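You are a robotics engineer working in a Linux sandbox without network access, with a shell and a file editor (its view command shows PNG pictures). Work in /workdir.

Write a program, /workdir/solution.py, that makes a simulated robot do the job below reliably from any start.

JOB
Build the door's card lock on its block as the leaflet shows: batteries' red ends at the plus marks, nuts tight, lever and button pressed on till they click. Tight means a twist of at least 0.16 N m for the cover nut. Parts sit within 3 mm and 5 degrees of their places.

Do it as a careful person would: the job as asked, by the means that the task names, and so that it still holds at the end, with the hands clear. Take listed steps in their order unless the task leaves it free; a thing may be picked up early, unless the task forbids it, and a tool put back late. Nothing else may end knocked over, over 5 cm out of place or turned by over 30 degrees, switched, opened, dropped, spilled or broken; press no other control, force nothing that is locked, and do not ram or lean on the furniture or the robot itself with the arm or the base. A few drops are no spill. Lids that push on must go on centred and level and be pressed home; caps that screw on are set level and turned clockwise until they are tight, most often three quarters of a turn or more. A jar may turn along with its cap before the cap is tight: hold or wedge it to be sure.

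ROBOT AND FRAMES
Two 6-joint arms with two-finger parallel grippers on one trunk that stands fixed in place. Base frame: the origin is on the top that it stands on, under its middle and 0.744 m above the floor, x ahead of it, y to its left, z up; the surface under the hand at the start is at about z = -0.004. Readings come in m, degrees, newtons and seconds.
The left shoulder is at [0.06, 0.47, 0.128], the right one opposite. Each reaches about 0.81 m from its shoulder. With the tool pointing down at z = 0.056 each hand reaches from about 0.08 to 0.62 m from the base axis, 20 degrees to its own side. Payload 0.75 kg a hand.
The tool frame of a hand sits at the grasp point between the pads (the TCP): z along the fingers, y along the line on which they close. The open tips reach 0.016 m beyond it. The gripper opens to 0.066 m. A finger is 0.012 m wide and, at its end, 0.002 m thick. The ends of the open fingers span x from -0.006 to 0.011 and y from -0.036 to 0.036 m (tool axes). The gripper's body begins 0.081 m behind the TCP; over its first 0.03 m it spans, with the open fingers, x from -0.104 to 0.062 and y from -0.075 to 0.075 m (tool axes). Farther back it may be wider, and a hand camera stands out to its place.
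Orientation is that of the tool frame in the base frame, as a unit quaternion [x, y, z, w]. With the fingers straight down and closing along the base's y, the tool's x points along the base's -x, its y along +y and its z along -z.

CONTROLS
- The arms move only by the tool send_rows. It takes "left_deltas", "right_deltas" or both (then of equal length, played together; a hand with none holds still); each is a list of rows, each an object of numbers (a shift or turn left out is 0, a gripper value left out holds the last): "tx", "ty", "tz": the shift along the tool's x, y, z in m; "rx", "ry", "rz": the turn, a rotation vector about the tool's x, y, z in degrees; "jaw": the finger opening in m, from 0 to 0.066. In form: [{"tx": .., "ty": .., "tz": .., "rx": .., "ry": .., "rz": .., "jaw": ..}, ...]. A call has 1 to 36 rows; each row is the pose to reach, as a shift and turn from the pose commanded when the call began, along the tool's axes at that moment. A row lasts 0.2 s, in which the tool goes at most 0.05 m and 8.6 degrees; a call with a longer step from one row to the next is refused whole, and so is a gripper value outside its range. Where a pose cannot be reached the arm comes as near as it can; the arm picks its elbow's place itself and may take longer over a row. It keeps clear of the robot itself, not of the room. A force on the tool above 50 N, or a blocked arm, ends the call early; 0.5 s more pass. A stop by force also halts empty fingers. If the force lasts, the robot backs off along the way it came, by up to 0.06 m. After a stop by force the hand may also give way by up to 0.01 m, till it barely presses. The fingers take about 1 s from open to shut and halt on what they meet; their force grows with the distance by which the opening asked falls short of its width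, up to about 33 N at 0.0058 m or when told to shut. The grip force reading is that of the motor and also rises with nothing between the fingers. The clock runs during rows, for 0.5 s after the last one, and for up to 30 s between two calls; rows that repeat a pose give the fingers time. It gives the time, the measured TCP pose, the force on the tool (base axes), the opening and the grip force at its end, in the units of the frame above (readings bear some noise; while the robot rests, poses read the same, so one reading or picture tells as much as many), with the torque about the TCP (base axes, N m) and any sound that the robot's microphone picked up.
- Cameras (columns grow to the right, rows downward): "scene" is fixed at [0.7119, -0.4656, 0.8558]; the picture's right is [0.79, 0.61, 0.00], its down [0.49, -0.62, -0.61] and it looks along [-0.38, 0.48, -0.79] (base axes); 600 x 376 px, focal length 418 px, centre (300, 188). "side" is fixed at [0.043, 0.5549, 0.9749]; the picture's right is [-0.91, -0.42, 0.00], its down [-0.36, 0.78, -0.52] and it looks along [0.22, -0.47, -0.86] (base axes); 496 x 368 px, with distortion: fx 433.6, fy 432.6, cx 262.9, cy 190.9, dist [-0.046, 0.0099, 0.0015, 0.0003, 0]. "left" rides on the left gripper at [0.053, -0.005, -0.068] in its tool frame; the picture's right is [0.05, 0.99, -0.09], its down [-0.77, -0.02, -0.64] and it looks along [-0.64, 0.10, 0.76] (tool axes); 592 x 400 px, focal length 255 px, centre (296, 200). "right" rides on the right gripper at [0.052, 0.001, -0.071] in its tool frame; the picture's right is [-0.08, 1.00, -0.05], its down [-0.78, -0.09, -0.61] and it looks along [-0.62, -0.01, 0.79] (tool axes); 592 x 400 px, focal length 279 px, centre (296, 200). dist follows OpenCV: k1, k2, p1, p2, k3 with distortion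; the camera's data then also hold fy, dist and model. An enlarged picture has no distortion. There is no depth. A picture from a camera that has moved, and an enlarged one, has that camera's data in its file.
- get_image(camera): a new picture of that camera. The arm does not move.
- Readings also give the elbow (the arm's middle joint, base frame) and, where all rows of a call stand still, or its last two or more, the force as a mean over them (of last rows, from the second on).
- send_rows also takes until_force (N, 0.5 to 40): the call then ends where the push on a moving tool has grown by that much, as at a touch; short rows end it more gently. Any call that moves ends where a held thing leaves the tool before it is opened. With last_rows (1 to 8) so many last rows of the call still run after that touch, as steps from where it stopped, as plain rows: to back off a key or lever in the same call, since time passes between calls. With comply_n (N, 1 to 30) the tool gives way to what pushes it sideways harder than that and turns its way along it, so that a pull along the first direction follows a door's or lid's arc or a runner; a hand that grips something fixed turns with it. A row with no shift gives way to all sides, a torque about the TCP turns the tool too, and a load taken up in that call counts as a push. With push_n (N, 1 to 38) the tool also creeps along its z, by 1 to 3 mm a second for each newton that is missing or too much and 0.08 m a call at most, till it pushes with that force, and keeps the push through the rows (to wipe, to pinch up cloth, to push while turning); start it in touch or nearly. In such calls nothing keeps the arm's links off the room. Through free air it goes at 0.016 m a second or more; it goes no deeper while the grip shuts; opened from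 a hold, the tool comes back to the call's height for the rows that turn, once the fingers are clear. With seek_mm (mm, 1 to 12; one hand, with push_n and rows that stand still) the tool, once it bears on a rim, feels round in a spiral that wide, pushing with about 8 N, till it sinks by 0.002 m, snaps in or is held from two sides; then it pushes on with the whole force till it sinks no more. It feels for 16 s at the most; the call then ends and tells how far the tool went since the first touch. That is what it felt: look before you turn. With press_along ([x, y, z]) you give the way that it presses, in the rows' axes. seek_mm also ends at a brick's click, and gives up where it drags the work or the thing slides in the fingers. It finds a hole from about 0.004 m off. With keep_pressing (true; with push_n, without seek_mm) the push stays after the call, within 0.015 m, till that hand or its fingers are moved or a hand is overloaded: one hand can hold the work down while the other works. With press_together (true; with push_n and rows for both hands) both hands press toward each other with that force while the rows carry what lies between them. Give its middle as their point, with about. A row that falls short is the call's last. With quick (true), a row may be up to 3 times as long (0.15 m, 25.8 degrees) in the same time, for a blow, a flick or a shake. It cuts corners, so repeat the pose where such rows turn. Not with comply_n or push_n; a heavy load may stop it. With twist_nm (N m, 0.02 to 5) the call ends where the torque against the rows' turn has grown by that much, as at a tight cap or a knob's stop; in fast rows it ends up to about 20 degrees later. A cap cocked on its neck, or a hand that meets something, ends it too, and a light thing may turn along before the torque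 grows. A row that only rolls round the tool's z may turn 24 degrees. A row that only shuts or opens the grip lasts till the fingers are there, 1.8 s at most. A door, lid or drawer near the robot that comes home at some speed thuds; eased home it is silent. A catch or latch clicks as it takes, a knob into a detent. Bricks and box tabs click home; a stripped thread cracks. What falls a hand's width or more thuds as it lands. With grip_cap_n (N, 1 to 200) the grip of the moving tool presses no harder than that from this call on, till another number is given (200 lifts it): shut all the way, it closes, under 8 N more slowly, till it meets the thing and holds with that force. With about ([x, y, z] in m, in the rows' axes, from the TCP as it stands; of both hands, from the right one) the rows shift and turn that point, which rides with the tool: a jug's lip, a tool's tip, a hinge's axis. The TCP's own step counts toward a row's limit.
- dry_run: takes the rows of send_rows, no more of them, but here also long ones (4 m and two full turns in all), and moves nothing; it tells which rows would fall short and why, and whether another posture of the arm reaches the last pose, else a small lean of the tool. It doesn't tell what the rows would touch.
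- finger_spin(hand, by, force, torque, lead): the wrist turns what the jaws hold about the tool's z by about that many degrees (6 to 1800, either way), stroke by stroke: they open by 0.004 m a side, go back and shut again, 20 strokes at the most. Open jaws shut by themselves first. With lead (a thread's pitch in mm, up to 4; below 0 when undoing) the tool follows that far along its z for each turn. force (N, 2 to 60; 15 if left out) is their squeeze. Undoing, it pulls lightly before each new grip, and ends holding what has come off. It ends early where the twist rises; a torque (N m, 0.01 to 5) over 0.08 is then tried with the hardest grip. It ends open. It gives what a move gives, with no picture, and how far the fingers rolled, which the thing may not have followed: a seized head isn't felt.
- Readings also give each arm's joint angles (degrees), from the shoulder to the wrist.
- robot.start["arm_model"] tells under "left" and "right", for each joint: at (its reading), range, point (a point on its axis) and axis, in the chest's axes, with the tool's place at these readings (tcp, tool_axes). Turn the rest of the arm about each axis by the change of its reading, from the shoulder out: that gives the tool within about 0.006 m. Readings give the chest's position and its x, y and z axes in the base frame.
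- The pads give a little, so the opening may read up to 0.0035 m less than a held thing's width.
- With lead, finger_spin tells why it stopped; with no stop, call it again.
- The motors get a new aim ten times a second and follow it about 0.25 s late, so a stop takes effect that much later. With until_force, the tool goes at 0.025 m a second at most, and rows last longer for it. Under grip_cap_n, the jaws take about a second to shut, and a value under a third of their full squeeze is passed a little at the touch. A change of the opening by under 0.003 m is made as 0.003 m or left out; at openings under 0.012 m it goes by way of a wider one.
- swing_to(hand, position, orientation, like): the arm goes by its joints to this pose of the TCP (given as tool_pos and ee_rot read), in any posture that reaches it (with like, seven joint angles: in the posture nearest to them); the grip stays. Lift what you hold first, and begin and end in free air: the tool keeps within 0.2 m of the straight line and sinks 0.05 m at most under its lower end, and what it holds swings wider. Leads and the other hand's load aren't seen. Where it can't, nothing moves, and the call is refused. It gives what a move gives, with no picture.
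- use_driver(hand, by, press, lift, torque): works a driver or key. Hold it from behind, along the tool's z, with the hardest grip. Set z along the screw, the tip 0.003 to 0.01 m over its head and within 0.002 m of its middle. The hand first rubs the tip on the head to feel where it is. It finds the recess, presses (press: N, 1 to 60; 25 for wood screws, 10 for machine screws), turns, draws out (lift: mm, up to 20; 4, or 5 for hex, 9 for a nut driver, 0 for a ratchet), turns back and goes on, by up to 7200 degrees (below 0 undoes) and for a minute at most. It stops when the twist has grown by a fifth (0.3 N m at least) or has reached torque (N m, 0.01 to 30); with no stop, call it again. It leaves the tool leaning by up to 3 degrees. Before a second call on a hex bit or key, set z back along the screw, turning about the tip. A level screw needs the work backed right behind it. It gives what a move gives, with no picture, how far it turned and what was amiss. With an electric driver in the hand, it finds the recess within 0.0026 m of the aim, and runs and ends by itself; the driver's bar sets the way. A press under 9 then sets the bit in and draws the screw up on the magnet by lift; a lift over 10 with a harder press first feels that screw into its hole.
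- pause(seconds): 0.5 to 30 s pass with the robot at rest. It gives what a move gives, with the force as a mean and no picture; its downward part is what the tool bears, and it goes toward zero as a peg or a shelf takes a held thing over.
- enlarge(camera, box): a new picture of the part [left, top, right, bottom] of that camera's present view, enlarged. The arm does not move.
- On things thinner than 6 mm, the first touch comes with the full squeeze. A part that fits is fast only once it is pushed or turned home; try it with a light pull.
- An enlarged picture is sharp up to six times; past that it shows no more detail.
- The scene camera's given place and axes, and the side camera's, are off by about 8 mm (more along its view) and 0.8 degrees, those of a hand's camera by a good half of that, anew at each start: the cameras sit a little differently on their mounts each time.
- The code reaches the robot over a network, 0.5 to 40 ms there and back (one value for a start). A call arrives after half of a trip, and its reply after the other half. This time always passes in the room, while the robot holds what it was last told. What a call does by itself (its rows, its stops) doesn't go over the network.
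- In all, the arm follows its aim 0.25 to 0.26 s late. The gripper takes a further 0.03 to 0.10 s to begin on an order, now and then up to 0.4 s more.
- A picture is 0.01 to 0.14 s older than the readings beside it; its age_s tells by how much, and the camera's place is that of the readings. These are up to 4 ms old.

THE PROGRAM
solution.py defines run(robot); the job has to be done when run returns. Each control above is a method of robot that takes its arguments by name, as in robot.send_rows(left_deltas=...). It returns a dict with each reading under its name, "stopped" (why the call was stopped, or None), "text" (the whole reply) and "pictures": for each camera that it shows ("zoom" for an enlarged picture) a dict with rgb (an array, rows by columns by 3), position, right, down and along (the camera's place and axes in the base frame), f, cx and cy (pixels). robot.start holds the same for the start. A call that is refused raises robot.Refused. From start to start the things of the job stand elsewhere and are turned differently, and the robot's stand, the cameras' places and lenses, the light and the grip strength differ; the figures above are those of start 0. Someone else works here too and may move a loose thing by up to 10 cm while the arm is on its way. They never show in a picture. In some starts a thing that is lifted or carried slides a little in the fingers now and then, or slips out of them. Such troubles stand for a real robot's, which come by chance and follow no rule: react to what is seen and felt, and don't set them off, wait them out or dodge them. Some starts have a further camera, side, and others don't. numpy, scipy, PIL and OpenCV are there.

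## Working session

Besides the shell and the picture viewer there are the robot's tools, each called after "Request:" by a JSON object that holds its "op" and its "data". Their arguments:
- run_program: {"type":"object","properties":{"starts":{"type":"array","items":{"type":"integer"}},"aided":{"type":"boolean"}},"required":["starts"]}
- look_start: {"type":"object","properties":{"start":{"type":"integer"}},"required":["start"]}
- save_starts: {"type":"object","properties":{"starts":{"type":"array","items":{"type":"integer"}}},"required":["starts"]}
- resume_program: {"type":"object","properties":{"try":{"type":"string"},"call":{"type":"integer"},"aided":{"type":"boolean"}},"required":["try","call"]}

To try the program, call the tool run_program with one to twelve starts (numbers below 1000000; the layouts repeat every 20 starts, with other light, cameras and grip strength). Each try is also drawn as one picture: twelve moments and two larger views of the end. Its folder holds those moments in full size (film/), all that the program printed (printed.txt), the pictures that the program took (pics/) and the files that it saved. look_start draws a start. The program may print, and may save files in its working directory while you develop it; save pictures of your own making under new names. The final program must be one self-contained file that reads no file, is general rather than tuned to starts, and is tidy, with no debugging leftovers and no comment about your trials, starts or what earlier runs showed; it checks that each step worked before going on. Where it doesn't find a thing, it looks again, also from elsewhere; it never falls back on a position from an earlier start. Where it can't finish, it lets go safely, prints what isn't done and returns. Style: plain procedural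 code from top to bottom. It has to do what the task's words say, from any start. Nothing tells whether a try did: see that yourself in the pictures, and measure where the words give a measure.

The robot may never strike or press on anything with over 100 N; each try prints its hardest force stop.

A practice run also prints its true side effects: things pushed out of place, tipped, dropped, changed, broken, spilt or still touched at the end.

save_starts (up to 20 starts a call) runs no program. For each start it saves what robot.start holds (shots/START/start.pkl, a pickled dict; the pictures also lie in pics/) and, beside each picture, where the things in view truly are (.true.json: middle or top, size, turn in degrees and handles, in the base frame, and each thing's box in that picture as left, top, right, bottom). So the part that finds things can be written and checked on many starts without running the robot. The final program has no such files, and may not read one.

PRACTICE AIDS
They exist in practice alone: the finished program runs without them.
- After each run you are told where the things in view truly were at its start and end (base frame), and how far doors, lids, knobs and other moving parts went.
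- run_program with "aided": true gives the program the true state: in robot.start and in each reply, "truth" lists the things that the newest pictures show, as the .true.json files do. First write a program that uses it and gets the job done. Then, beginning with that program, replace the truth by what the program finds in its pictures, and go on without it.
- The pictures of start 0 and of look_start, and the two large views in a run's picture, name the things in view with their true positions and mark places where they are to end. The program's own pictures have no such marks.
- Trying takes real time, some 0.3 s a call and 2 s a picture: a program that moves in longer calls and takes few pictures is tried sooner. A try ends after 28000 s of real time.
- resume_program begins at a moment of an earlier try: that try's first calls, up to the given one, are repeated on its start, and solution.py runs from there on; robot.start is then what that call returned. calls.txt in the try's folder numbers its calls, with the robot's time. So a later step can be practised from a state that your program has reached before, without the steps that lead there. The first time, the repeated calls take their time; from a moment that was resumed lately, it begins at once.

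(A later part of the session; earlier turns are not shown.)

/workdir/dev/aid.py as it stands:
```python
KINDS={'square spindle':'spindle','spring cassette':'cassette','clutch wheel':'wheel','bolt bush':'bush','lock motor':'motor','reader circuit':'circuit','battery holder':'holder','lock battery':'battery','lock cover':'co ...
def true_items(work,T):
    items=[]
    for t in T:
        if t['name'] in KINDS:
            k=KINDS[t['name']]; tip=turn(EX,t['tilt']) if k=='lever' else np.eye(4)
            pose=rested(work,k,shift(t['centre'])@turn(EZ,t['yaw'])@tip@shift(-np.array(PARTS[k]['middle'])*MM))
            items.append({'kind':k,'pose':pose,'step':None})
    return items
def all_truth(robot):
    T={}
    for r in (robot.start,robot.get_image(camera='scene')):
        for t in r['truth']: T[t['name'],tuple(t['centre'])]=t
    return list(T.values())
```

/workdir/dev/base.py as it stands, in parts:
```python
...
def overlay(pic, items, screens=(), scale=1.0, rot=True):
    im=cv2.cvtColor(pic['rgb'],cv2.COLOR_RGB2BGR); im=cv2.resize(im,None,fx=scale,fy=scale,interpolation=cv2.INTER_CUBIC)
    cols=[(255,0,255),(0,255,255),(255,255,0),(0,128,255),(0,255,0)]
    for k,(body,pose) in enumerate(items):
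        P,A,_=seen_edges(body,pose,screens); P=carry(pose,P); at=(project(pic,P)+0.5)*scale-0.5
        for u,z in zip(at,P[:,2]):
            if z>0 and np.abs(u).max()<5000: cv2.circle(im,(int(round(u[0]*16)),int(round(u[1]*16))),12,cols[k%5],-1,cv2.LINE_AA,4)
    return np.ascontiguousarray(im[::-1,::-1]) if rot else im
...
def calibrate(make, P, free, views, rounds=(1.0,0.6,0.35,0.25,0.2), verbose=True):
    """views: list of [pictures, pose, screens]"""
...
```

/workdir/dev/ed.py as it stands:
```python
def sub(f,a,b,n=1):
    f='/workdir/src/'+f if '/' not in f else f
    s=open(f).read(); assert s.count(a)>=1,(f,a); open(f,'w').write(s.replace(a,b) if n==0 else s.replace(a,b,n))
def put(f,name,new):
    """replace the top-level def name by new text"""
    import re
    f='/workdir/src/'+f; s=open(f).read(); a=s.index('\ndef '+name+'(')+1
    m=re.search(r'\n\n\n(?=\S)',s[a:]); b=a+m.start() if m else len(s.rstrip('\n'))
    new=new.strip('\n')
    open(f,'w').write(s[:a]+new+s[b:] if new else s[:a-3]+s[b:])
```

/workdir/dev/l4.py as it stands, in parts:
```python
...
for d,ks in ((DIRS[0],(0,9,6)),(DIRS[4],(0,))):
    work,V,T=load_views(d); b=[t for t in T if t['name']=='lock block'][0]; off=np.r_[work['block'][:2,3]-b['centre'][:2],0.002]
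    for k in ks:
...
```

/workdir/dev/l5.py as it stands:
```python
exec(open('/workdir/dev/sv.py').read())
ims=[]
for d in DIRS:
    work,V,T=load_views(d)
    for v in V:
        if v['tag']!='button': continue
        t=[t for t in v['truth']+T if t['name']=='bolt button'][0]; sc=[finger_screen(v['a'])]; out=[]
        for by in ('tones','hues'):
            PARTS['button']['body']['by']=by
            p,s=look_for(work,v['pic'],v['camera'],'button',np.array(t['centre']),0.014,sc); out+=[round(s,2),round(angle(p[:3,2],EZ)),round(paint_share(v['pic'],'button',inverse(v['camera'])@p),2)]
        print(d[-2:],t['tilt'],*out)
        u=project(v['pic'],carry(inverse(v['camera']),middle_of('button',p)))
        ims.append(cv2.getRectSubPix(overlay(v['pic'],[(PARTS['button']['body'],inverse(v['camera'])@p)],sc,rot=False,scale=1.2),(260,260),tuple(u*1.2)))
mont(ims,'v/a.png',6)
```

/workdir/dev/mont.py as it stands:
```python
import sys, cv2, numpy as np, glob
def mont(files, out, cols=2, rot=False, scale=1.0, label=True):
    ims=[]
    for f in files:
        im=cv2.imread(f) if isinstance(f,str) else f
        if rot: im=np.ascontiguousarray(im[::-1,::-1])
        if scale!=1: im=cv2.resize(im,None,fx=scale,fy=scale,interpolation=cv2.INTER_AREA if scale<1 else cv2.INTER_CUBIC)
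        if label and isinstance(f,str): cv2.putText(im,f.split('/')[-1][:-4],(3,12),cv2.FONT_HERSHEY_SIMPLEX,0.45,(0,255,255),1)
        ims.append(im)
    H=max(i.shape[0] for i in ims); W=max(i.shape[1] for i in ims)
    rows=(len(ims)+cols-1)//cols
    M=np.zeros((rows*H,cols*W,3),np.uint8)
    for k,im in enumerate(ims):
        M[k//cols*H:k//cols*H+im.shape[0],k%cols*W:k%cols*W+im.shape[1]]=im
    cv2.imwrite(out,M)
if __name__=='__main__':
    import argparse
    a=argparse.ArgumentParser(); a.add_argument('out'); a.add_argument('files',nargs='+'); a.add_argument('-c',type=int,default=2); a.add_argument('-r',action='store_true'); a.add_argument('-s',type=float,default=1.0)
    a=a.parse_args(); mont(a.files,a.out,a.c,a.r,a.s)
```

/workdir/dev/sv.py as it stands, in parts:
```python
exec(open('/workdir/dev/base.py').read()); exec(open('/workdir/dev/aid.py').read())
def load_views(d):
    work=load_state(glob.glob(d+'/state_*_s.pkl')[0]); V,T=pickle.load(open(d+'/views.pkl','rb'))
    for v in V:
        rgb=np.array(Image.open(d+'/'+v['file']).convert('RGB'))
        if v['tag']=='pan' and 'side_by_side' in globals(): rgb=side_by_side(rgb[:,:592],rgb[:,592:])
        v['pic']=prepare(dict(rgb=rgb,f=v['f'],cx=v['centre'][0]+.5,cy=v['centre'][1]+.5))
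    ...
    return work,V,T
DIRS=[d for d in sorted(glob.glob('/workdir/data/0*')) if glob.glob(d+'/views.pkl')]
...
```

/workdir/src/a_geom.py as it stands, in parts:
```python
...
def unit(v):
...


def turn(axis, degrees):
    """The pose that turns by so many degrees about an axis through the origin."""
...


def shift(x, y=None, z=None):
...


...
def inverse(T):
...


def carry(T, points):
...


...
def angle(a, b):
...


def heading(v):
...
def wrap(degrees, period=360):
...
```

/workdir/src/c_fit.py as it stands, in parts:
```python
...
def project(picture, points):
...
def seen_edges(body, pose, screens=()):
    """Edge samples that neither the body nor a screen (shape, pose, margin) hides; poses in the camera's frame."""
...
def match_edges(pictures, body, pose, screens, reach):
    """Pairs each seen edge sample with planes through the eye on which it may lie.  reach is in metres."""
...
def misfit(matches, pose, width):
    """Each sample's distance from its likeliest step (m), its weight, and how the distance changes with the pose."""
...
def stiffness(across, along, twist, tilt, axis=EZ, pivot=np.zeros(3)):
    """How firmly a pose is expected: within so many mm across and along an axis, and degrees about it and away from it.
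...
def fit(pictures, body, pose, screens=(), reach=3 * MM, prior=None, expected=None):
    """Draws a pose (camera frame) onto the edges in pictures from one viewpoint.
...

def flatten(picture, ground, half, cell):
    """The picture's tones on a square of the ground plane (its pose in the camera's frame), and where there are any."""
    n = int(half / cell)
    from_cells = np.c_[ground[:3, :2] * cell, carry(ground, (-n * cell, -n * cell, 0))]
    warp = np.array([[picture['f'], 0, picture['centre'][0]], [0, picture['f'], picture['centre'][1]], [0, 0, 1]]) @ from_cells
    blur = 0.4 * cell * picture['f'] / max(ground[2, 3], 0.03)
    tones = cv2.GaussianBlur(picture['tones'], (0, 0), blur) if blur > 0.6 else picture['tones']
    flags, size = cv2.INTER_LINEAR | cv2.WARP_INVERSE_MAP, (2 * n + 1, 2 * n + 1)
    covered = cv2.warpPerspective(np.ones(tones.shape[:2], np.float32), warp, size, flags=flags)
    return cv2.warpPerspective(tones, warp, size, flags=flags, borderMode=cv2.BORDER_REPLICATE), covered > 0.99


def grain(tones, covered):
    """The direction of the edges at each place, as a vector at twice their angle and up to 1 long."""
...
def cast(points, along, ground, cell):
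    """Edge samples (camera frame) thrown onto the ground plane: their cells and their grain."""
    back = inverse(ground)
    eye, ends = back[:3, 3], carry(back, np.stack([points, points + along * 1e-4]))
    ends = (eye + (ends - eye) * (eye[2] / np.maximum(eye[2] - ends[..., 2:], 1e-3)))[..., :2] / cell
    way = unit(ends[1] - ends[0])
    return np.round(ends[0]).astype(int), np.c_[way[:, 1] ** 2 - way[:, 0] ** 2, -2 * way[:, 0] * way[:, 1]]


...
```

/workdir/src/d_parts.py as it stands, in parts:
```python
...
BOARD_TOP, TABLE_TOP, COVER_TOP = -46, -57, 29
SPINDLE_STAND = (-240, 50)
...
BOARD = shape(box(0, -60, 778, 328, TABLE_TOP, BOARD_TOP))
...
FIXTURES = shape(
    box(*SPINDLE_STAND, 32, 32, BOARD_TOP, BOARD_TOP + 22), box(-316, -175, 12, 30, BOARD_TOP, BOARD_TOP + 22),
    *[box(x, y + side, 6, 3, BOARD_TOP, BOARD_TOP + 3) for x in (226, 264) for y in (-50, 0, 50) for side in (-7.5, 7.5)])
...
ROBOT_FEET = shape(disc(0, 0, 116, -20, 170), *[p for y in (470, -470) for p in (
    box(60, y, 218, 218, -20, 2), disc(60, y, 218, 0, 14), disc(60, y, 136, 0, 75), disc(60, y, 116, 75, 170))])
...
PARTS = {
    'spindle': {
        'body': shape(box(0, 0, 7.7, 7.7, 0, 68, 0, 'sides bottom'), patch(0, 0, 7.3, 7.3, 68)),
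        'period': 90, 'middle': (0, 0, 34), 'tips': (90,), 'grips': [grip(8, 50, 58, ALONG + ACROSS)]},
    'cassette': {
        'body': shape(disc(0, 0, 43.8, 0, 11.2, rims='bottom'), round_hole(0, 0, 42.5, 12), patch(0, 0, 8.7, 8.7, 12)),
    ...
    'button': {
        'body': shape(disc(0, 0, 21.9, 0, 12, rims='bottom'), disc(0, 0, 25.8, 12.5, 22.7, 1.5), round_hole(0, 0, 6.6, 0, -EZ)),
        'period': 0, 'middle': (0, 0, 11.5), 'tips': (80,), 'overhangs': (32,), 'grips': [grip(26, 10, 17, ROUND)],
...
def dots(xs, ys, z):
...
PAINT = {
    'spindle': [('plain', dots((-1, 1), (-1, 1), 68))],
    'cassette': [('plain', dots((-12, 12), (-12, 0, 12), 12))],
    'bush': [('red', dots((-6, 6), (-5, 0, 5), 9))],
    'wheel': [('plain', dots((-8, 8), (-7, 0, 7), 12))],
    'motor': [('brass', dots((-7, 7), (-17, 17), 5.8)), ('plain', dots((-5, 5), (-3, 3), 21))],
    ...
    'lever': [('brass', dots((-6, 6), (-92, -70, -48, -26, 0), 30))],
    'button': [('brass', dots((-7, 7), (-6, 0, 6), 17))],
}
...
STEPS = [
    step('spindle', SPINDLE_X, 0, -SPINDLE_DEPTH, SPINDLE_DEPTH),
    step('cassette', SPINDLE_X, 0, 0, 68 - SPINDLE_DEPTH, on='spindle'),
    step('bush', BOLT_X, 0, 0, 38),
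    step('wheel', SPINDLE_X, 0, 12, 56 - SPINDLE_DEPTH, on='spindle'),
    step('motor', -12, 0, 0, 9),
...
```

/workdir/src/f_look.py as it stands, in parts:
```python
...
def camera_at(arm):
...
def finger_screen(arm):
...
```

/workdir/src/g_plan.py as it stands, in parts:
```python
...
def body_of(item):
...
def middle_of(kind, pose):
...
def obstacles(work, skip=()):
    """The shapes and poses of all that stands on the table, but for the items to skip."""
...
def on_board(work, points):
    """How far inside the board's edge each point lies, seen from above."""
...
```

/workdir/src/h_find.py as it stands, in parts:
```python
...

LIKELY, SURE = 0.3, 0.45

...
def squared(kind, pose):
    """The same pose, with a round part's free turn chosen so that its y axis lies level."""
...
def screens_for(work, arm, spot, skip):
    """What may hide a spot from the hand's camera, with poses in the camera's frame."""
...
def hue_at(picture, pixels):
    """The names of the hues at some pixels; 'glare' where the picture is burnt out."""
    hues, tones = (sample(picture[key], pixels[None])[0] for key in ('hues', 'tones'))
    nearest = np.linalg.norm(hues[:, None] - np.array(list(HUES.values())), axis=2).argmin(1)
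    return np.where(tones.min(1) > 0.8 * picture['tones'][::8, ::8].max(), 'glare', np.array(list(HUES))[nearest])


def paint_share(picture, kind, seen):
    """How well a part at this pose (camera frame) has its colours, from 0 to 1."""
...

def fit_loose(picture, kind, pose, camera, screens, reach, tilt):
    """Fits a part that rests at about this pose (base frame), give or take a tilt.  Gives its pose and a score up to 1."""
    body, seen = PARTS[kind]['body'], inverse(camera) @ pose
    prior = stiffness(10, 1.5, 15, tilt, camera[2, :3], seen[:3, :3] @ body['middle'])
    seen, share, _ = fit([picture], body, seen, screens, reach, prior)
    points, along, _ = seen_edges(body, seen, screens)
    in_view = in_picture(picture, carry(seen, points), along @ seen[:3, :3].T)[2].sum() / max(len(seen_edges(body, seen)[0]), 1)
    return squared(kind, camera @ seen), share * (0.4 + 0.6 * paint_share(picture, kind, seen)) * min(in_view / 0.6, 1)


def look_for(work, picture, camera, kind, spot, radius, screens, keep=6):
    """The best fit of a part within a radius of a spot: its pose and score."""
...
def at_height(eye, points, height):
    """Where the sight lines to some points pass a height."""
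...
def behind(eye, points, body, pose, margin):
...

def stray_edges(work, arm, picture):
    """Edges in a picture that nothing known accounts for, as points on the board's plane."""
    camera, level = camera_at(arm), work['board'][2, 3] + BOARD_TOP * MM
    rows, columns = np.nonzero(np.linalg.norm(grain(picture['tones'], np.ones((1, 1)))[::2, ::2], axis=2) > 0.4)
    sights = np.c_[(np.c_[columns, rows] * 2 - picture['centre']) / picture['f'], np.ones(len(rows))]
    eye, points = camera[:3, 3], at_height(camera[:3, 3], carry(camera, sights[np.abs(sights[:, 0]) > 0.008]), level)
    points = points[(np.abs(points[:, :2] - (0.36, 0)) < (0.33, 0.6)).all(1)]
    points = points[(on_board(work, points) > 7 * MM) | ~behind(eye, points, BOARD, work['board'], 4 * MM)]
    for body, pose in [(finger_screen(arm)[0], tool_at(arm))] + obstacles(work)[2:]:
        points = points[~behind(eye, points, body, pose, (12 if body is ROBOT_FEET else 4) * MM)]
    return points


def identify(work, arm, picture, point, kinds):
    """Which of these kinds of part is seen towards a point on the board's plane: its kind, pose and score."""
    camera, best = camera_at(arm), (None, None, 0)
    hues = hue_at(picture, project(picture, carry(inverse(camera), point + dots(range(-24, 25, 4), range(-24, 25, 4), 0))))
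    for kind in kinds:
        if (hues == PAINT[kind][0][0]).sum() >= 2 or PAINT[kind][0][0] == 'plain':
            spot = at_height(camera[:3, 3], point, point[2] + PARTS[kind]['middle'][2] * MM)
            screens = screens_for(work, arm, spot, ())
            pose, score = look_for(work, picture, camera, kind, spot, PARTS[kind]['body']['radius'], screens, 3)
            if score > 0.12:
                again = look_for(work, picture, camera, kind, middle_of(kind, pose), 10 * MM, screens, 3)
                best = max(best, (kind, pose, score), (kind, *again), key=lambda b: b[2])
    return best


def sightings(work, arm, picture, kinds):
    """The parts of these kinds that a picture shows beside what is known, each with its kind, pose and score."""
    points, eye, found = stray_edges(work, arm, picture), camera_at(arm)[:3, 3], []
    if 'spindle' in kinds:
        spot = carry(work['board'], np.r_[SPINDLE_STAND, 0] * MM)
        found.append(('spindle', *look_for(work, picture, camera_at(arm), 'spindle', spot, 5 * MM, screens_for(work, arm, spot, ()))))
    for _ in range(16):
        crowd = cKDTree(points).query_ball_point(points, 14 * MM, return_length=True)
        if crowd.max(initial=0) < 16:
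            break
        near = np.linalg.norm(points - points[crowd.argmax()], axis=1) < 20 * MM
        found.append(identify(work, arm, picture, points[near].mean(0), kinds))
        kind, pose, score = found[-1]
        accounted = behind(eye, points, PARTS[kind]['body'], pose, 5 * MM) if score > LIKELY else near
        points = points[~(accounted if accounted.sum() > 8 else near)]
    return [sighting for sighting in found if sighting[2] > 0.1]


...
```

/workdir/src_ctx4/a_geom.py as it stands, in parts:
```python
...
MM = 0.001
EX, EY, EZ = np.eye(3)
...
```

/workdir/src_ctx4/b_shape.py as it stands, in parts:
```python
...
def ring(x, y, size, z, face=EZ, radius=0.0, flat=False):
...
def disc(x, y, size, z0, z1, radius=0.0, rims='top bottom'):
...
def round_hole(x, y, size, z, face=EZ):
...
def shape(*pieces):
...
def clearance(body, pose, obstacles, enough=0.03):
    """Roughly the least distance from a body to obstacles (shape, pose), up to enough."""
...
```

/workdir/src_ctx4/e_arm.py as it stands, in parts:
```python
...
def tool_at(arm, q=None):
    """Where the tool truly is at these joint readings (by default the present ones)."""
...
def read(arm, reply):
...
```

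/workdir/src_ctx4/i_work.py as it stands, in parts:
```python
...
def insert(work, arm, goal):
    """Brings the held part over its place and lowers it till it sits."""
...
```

View /workdir/v/a.png

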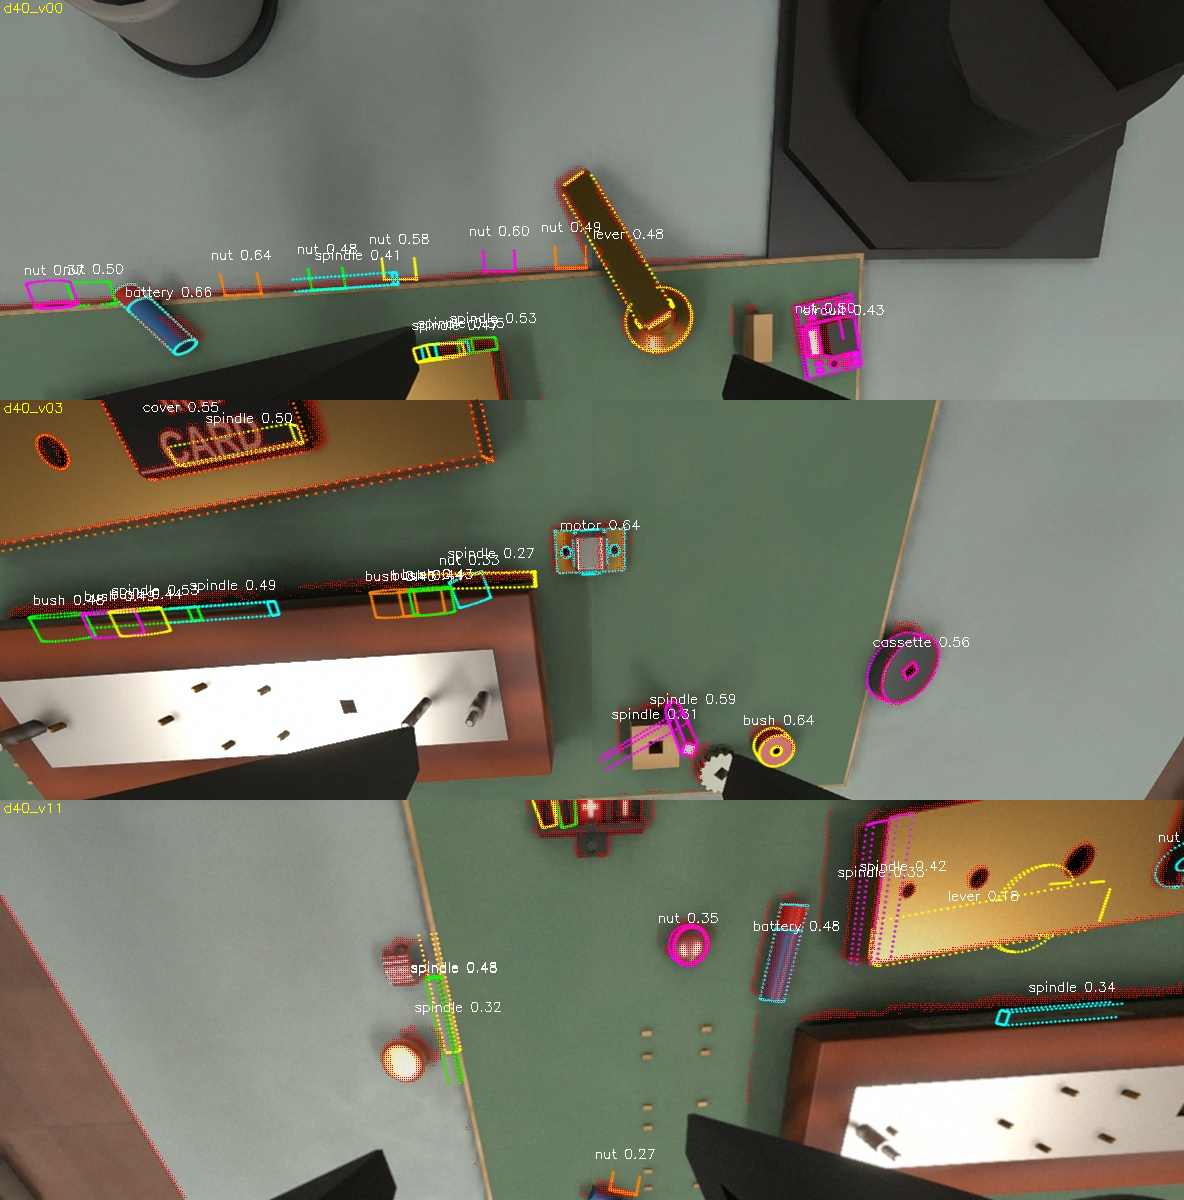

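```bash
cd /workdir && rm -f v/a.png && python3 - <<'E'
s=open('dev/l5.py').read()
s=s.replace("; sc=[finger_screen(v['a'])]; out=[]","; sc=[finger_screen(v['a'])]; out=[]\n        if look_for(work,v['pic'],v['camera'],'button',np.array(t['centre']),0.014,sc)[0] is None: continue")
open('dev/l5.py','w').write(s)
E
python3 dev/l5.py
```

```text
40 0 0.44 0 0.52 0.33 1 0.52
41 0 0.5 1 1.0 0.48 2 1.0
43 0 0.49 3 1.0 0.53 2 1.0
45 0 0.45 3 0.83 0.47 2 0.83
45 0 0.69 1 1.0 0.82 0 1.0
46 82 0.73 82 1.0 0.52 82 1.0
50 0 0.43 4 0.62 0.33 3 0.5
56 0 0.27 0 0.33 0.28 0 0.33
56 0 0.44 1 0.67 0.38 0 0.67
59 0 0.44 2 0.67 0.51 2 0.95
59 0 0.53 1 0.83 0.49 1 0.83
```

View /workdir/v/a.png

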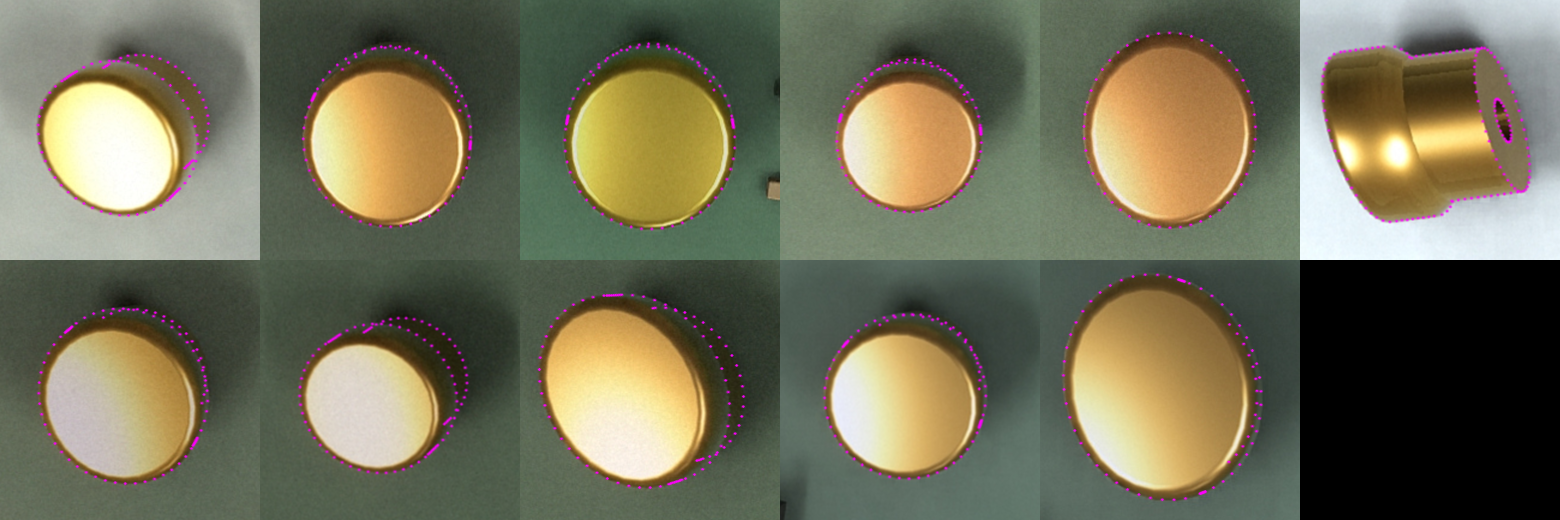

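```bash
cd /workdir && cat > dev/l6.py <<'E'
exec(open('/workdir/dev/sv.py').read())
def button(P): return shape(disc(0,0,21.9,0,12,rims='bottom'),disc(0,0,P['D'],P['z'],P['H'],P['r']),round_hole(0,0,P['d'],P['H']))
views=[]
for d in DIRS:
    work,V,T=load_views(d)
    for v in V:
        if v['tag']!='button': continue
        t=[t for t in v['truth']+T if t['name']=='bolt button'][0]; sc=[finger_screen(v['a'])]
        p,s=look_for(work,v['pic'],v['camera'],'button',np.array(t['centre']),0.014,sc)
        if p is not None: seen=inverse(v['camera'])@p; views.append([[v['pic']],seen,sc,dict(prior=stiffness(3,1,10,1,v['camera'][2,:3]),expected=seen)])
calibrate(button,dict(D=25.8,z=12.5,H=22.7,r=1.5,d=22.5),['D','z','H','r','d'],views,(0.6,0.4,0.3,0.2))
E
python3 dev/l6.py
```

```text
share [0.48 0.53 0.56 0.73] 11 D=25.87(0.06) z=11.47(0.31) H=23.18(0.17) r=2.43(0.28) d=22.48(0.06)
```

```bash
cd /workdir && python3 - <<'E'
import sys; sys.path.insert(0,'dev')
from ed import *
sub('d_parts.py',"disc(0, 0, 25.8, 12.5, 22.7, 1.5), round_hole(0, 0, 6.6, 0, -EZ)),","disc(0, 0, 25.9, 11.5, 23, 2.3), round_hole(0, 0, 22.5, 23),\n                      round_hole(0, 0, 6.6, 0, -EZ)),")
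sub('d_parts.py',"'button': [('brass', dots((-7, 7), (-6, 0, 6), 17))],","'button': [('brass', ring(0, 0, 20, 21)[::4, :3])],")
sub('c_fit.py',"def flatten(",'''def support(picture, body, pose, screens):
    """How well a picture bears out a pose, up to 1: the outline has to be in view, and to be found in all its directions."""
    matches = match_edges([picture], body, pose, screens, 1 * MM)
    if matches is None:
        return 0.0
    sights = unit(carry(pose, matches[0]))
    length = 1 / cKDTree(sights).query_ball_point(sights, 1.5 * MM / np.linalg.norm(pose[:3, 3]), return_length=True)
    ways = np.radians(np.arange(0, 180, 22.5))
    facing = (matches[1] @ (np.cos(ways), np.sin(ways))) ** 4 * length[:, None]
    shares = misfit(matches, pose, 0.35 * MM)[1] @ facing / (facing.sum(0) + 0.01)
    in_view = len(sights) / max(len(seen_edges(body, pose)[0]), 1)
    return np.sqrt(shares.min() * shares.mean()) * min(in_view / 0.6, 1)


def flatten(''')
sub('c_fit.py','''    way = unit(ends[1] - ends[0])
    return np.round(ends[0]).astype(int), np.c_''','''    cells, first = np.unique(np.round(ends[0]) @ (1, 1j), return_index=True)
    way = unit(ends[1] - ends[0])[first]
    return np.c_[cells.real, cells.imag].astype(int), np.c_''')
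sub('h_find.py',"> 0.8 * picture['tones']","> 0.6 * picture['tones']")
put('h_find.py','fit_loose','''
def fit_loose(picture, kind, pose, camera, screens, reach, tilt):
    """Fits a part that rests at about this pose (base frame), give or take a tilt.  Gives its pose and a score up to 1."""
    body, seen = PARTS[kind]['body'], inverse(camera) @ pose
    seen = fit([picture], body, seen, screens, reach, stiffness(10, 1.5, 15, tilt, camera[2, :3], seen[:3, :3] @ body['middle']))[0]
    return squared(kind, camera @ seen), support(picture, body, seen, screens) * (0.4 + 0.6 * paint_share(picture, kind, seen))
''')
put('h_find.py','stray_edges','''
def new_view(work, arm, picture):
    """A picture with those of its edges that nothing known accounts for, as points on the board's plane with their grain."""
    camera, field = camera_at(arm), grain(picture['tones'], np.ones((1, 1)))
    rows, columns = 2 * np.array(np.nonzero(np.linalg.norm(field[::2, ::2], axis=2) > 0.4))
    sights = np.c_[(np.c_[columns, rows] - picture['centre']) / picture['f'], np.ones(len(rows))]
    eye, fingers = camera[:3, 3], (finger_screen(arm)[0], tool_at(arm))
    points = at_height(eye, carry(camera, sights), work['board'][2, 3] + BOARD_TOP * MM)
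    stray = (np.abs(points[:, :2] - (0.36, 0)) < (0.33, 0.6)).all(1)
    stray &= (on_board(work, points) > 7 * MM) | ~behind(eye, points, BOARD, work['board'], 4 * MM)
    cramped = (np.abs(rows / len(field) - 0.5) > 0.42) | (np.abs(sights[:, 0]) > 0.85) | behind(eye, points, *fingers, 7 * MM)
    view = {'picture': picture, 'arm': dict(arm), 'eye': eye, 'points': points, 'stray': stray,
            'grain': field[rows, columns] @ (1, 1j), 'worth': np.where(cramped, 0.25, 1)}
    for body, pose in [fingers] + obstacles(work)[2:]:
        account_for(view, body, pose, (12 if body is ROBOT_FEET else 2 if body is fingers[0] else 5) * MM)
    return view


def account_for(view, body, pose, margin):
    stray = view['stray']
    stray[stray] = ~behind(view['eye'], view['points'][stray], body, pose, margin)


def busiest(view):
    """The point round which stray edges crowd the most in more than one direction, and how much they do."""
    points, grains, worth = (view[key][view['stray']] for key in ('points', 'grain', 'worth'))
    if len(points) < 8:
        return 0, None
    near = cKDTree(points[::4]).sparse_distance_matrix(cKDTree(points), 14 * MM, output_type='coo_matrix').astype(bool).tocsr()
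    crowd = (near @ np.abs(grains) - np.abs(near @ grains)) * worth[::4]
    return crowd.max(), points[near[crowd.argmax()].indices].mean(0) if crowd.max() > 0 else None
''')
put('h_find.py','identify','''
def identify(work, view, point, kinds):
    """Which of these kinds of part is seen towards a point on the board's plane: its score, kind and pose."""
    picture, camera, best = view['picture'], camera_at(view['arm']), (0, None, None)
    near = view['points'][view['stray'] & (np.linalg.norm(view['points'] - point, axis=1) < 24 * MM)]
    hues = hue_at(picture, project(picture, carry(inverse(camera), point + dots(range(-30, 31, 3), range(-30, 31, 3), 0))))
    screens = screens_for(work, view['arm'], point, ())
    for kind in kinds:
        body, hue = PARTS[kind]['body'], PAINT[kind][0][0]
        if (hues == hue).sum() >= 2 or hue == 'plain':
            spot = at_height(view['eye'], point, point[2] + PARTS[kind]['middle'][2] * MM)
            pose, score = look_for(work, picture, camera, kind, spot, body['radius'], screens, 4)
            if score > 0.1 and np.linalg.norm((middle_of(kind, pose) - spot)[:2]) > 5 * MM:
                again = look_for(work, picture, camera, kind, middle_of(kind, pose), 10 * MM, screens, 4)
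                pose, score = max((pose, score), again, key=lambda f: f[1])
            if score > best[0]:
                best = max(best, (score * np.sqrt(behind(view['eye'], near, body, pose, 5 * MM).mean()), kind, pose), key=lambda b: b[0])
    return best
''')
put('h_find.py','sightings','''
def missing(work):
    return [item for item in work['items'] if item['pose'] is None]


def book(work, views, sighting, least):
    """Takes a sighting for a missing part, if it is good enough and its place is not taken.  Says whether it did."""
    score, kind, pose = sighting
    item = next((item for item in missing(work) if item['kind'] == kind), None)
    solid = [(body, place) for body, place in obstacles(work)[2:] if body is not FIXTURES or kind != 'spindle']
    if score < least or item is None or clearance(body_of(item), pose, solid, 0) < -4 * MM:
        return False
    item['pose'], item['measured'] = pose, 0
    for view in views:
        account_for(view, body_of(item), pose, 7 * MM)
    return True


def study_views(work, views):
    """Books the missing parts that are surely seen in these views, and notes the doubtful sightings in them."""
    stand = carry(work['board'], np.r_[SPINDLE_STAND, 0] * MM)
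    for view in views:
        if 'sightings' not in view and any(item['kind'] == 'spindle' for item in missing(work)):
            screens = screens_for(work, view['arm'], stand, ())
            pose, score = look_for(work, view['picture'], camera_at(view['arm']), 'spindle', stand, 4 * MM, screens)
            view['sightings'] = [(score, 'spindle', pose)]
            book(work, views, view['sightings'][0], SURE)
    while missing(work):
        (crowd, point), view = max(((busiest(view), view) for view in views), key=lambda pair: pair[0][0])
        if crowd < 5:
            return
        sighting = identify(work, view, point, sorted({item['kind'] for item in missing(work)}))
        view.setdefault('sightings', []).append(sighting)
        book(work, views, sighting, SURE)
        view['stray'] &= np.linalg.norm(view['points'] - point, axis=1) > 14 * MM
''')
sub('h_find.py',"LIKELY, SURE = 0.3, 0.45","LIKELY, SURE = 0.2, 0.36")
E
cat > dev/d1.py <<'E'
exec(open('/workdir/dev/sv.py').read())
_id=identify; CALLS=[]
def identify(work,view,point,kinds):
    r=_id(work,view,point,kinds); CALLS.append((busiest(view)[0],r)); return r
for d in DIRS:
    if len(sys.argv)>1 and d[-2:] not in sys.argv[1:]: continue
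    work,V,T=load_views(d); b=[t for t in T if t['name']=='lock block'][0]; CALLS.clear()
    X=work['block']@inverse(shift(*b['centre'][:2],work['block'][2,3])@turn(EZ,b['yaw']))
    TT=[(KINDS[t['name']],carry(X,t['centre']),t) for t in T if t['name'] in KINDS]
    work['items']=[{'kind':s['kind'],'pose':None,'step':None} for s in STEPS]
    t0=time.process_time(); V=[v for a in('left','right') for v in [v for v in V if v['tag']=='pan' and v['arm']==a][:4]]
    views=[new_view(work,v['a'],v['pic']) for v in V]; study_views(work,views)
    def true(k,p):
        m=middle_of(k,p); i=min(range(len(TT)),key=lambda i:np.linalg.norm((TT[i][1]-m)[:2])+(TT[i][0]!=k))
        return TT[i][2] if TT[i][0]==k and np.linalg.norm((TT[i][1]-m)[:2])<0.012 else None
    good,bad=[],[]; crowd={id(r):c for c,r in CALLS}
    for v,w in zip(V,views):
        S=[s for s in w.get('sightings',[]) if s[0]>0.1]; eye=inverse(v['camera']); im=overlay(v['pic'],[(PARTS[k]['body'],eye@p) for s,k,p in S],[],rot=False)
        for u in project(v['pic'],carry(eye,w['points'][w['stray']])): im[int(u[1])%400,int(u[0])%1184]=(0,0,255)
        for r in S:
            s,k,p=r; u=project(v['pic'],carry(eye,middle_of(k,p))); cv2.putText(im,'%s %.2f'%(k,s),(int(u[0])-30,int(u[1])-22),0,.45,(255,255,255),1); t=true(k,p)
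            if t:
                dt,dy=angle(p[:3,2],EZ)-(t['tilt'] if k!='battery' else 0),wrap(heading(p[:3,0])-t['yaw'],PARTS[k]['period'] or 1)
                good.append('%s %.2f c%d'%(k[:4],s,crowd.get(id(r),0))+(' TILT%d'%dt if abs(dt)>6 else '')+(' YAW%d'%dy if abs(dy)>8 else ''))
            elif s>0.15: bad.append('%s:%s %.2f c%d'%(v['file'][:3],k[:4],s,crowd.get(id(r),0)))
        cv2.imwrite(f'/workdir/v/d{d[-2:]}_{v["file"][:3]}.jpg',im)
    print(d[-2:],'cpu %.0f'%(time.process_time()-t0),len(CALLS),'MISSING',[i['kind'] for i in missing(work)],'FALSE',', '.join(bad[:12])); print('    ',', '.join(sorted(good)),flush=True)
E
cat > dev/d1.sh <<'E'
export OMP_NUM_THREADS=1 OPENBLAS_NUM_THREADS=1; (timeout 570 python3 dev/d1.py 40 41 43 45 > /tmp/a.txt 2>&1 & timeout 570 python3 dev/d1.py 46 50 56 59 > /tmp/b.txt 2>&1; wait); cat /tmp/a.txt /tmp/b.txt | cut -c1-600
E
bash dev/d1.sh
```

```text
40 cpu 38 31 MISSING ['nut'] FALSE v00:nut 0.36 c19, v02:nut 0.22 c18, v03:nut 0.28 c336, v03:spin 0.36 c287, v03:nut 0.16 c8, v09:nut 0.19 c16, v10:nut 0.24 c19, v11:nut 0.25 c262, v11:nut 0.38 c8
     batt 0.40 c66, batt 0.40 c88, batt 0.42 c88, bush 0.61 c146, butt 0.33 c105, butt 0.36 c59, cass 0.37 c60, circ 0.42 c185, cove 0.74 c164, hold 0.48 c198, leve 0.36 c177, leve 0.41 c137 TILT-13, moto 0.65 c203, nut 0.17 c66, nut 0.26 c90, nut 0.32 c237, nut 0.33 c24 TILT124, spin 0.44 c64, whee 0.69 c131
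41 cpu 22 17 MISSING [] FALSE v04:moto 0.33 c283, v04:nut 0.24 c264
     batt 0.31 c85, batt 0.39 c63, batt 0.52 c38, batt 0.60 c93, bush 0.62 c75, butt 0.41 c119, cass 0.62 c50, circ 0.57 c244, cove 0.60 c213, hold 0.65 c349, leve 0.45 c218, moto 0.55 c142, nut 0.42 c298, nut 0.47 c237, spin 0.54 c0, whee 0.77 c155
43 cpu 18 15 MISSING [] FALSE 
     batt 0.49 c88, batt 0.52 c63, batt 0.61 c99, bush 0.67 c102, butt 0.40 c82, cass 0.57 c33, circ 0.45 c173, cove 0.52 c257, hold 0.48 c293, leve 0.31 c182 YAW9, leve 0.41 c114, moto 0.58 c154, nut 0.37 c230, nut 0.47 c307, spin 0.56 c0, whee 0.81 c187
45 cpu 39 45 MISSING ['holder', 'button'] FALSE v05:butt 0.28 c8, v13:nut 0.44 c246
     batt 0.45 c105, batt 0.48 c89, batt 0.62 c70, bush 0.75 c190, butt 0.18 c24, butt 0.27 c91, butt 0.30 c74, butt 0.31 c53, butt 0.31 c88, cass 0.65 c40, circ 0.66 c248, cove 0.78 c280, hold 0.17 c25 TILT10, hold 0.29 c39, hold 0.33 c16, hold 0.33 c63, hold 0.34 c174, hold 0.35 c6, hold 0.47 c8, hold 0.51 c125, hold 0.51 c74, hold 0.52 c67, hold 0.53 c207, hold 0.54 c12, hold 0.54 c160, hold 0.54 c6, hold 0.54 c8, leve 0.42 c164, moto 0.62 c240, nut 0.51 c221, spin 0.51 c0, whee 0.69 c150
46 cpu 19 27 MISSING ['circuit'] FALSE v04:nut 0.34 c253, v04:nut 0.44 c173, v04:nut 0.54 c90
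     batt 0.37 c85, batt 0.52 c108, batt 0.56 c92, bush 0.51 c44, butt 0.56 c156, cass 0.42 c25, circ 0.23 c39, circ 0.24 c91, cove 0.69 c313, hold 0.58 c247, leve 0.39 c173, moto 0.56 c253, nut 0.32 c187, nut 0.35 c196, nut 0.36 c234, spin 0.61 c0, whee 0.70 c149
50 cpu 30 28 MISSING ['nut', 'button'] FALSE v00:butt 0.23 c22, v01:butt 0.17 c20, v03:butt 0.22 c10
     batt 0.46 c93, batt 0.51 c78, batt 0.54 c68, bush 0.70 c184, butt 0.21 c6, butt 0.22 c101, butt 0.23 c41, cass 0.45 c31, circ 0.23 c93, circ 0.35 c109, circ 0.37 c9, cove 0.52 c174, hold 0.52 c190, leve 0.28 c226, leve 0.36 c179, moto 0.61 c212, nut 0.13 c6 TILT127, nut 0.22 c5, nut 0.32 c10 TILT127, nut 0.32 c105 TILT127, nut 0.35 c268, nut 0.36 c245, spin 0.56 c0, whee 0.34 c106, whee 0.36 c38
56 cpu 18 18 MISSING [] FALSE 
     batt 0.44 c89, batt 0.47 c46, batt 0.59 c95, bush 0.66 c150, butt 0.29 c81, butt 0.35 c106, butt 0.36 c50, cass 0.46 c33, circ 0.28 c133, circ 0.36 c82, cove 0.70 c283, hold 0.48 c240, leve 0.43 c224, moto 0.65 c235, nut 0.39 c354, nut 0.41 c236, spin 0.31 c0, spin 0.55 c0, whee 0.71 c178
59 cpu 22 29 MISSING ['nut', 'button'] FALSE v03:nut 0.22 c7, v06:nut 0.19 c59, v06:butt 0.27 c7, v06:nut 0.29 c5, v07:nut 0.20 c12, v09:butt 0.20 c15, v09:nut 0.20 c6
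     batt 0.43 c92, batt 0.48 c106, batt 0.52 c108, bush 0.63 c90, butt 0.27 c20, butt 0.27 c7, butt 0.32 c137, butt 0.35 c71, butt 0.35 c80, cass 0.47 c20, circ 0.44 c133, cove 0.50 c270, hold 0.50 c261, leve 0.44 c203, moto 0.50 c242, nut 0.32 c18 TILT87, nut 0.35 c234, nut 0.41 c226, spin 0.13 c0 YAW-10, spin 0.52 c0, whee 0.66 c126
```

```bash
cd /workdir && rm -f v/a.png && ls v/d45_* v/d46_* | tr '\n' ' ' && python3 - <<'E'
import cv2,sys; sys.path.insert(0,'dev')
from mont import mont
R=lambda f,a: cv2.imread('v/'+f+'.jpg')[:,a:a+592]
mont([R('d46_v04',592),R('d45_v11',0),R('d45_v13',200),R('d40_v11',200),R('d50_v03',500),R('d50_v07',200)],'v/a.png',2)
E
```

```text
v/d45_v00.jpg v/d45_v02.jpg v/d45_v04.jpg v/d45_v05.jpg v/d45_v10.jpg v/d45_v11.jpg v/d45_v13.jpg v/d45_v15.jpg v/d46_v00.jpg v/d46_v02.jpg v/d46_v04.jpg v/d46_v05.jpg v/d46_v10.jpg v/d46_v12.jpg v/d46_v14.jpg v/d46_v15.jpg 
```

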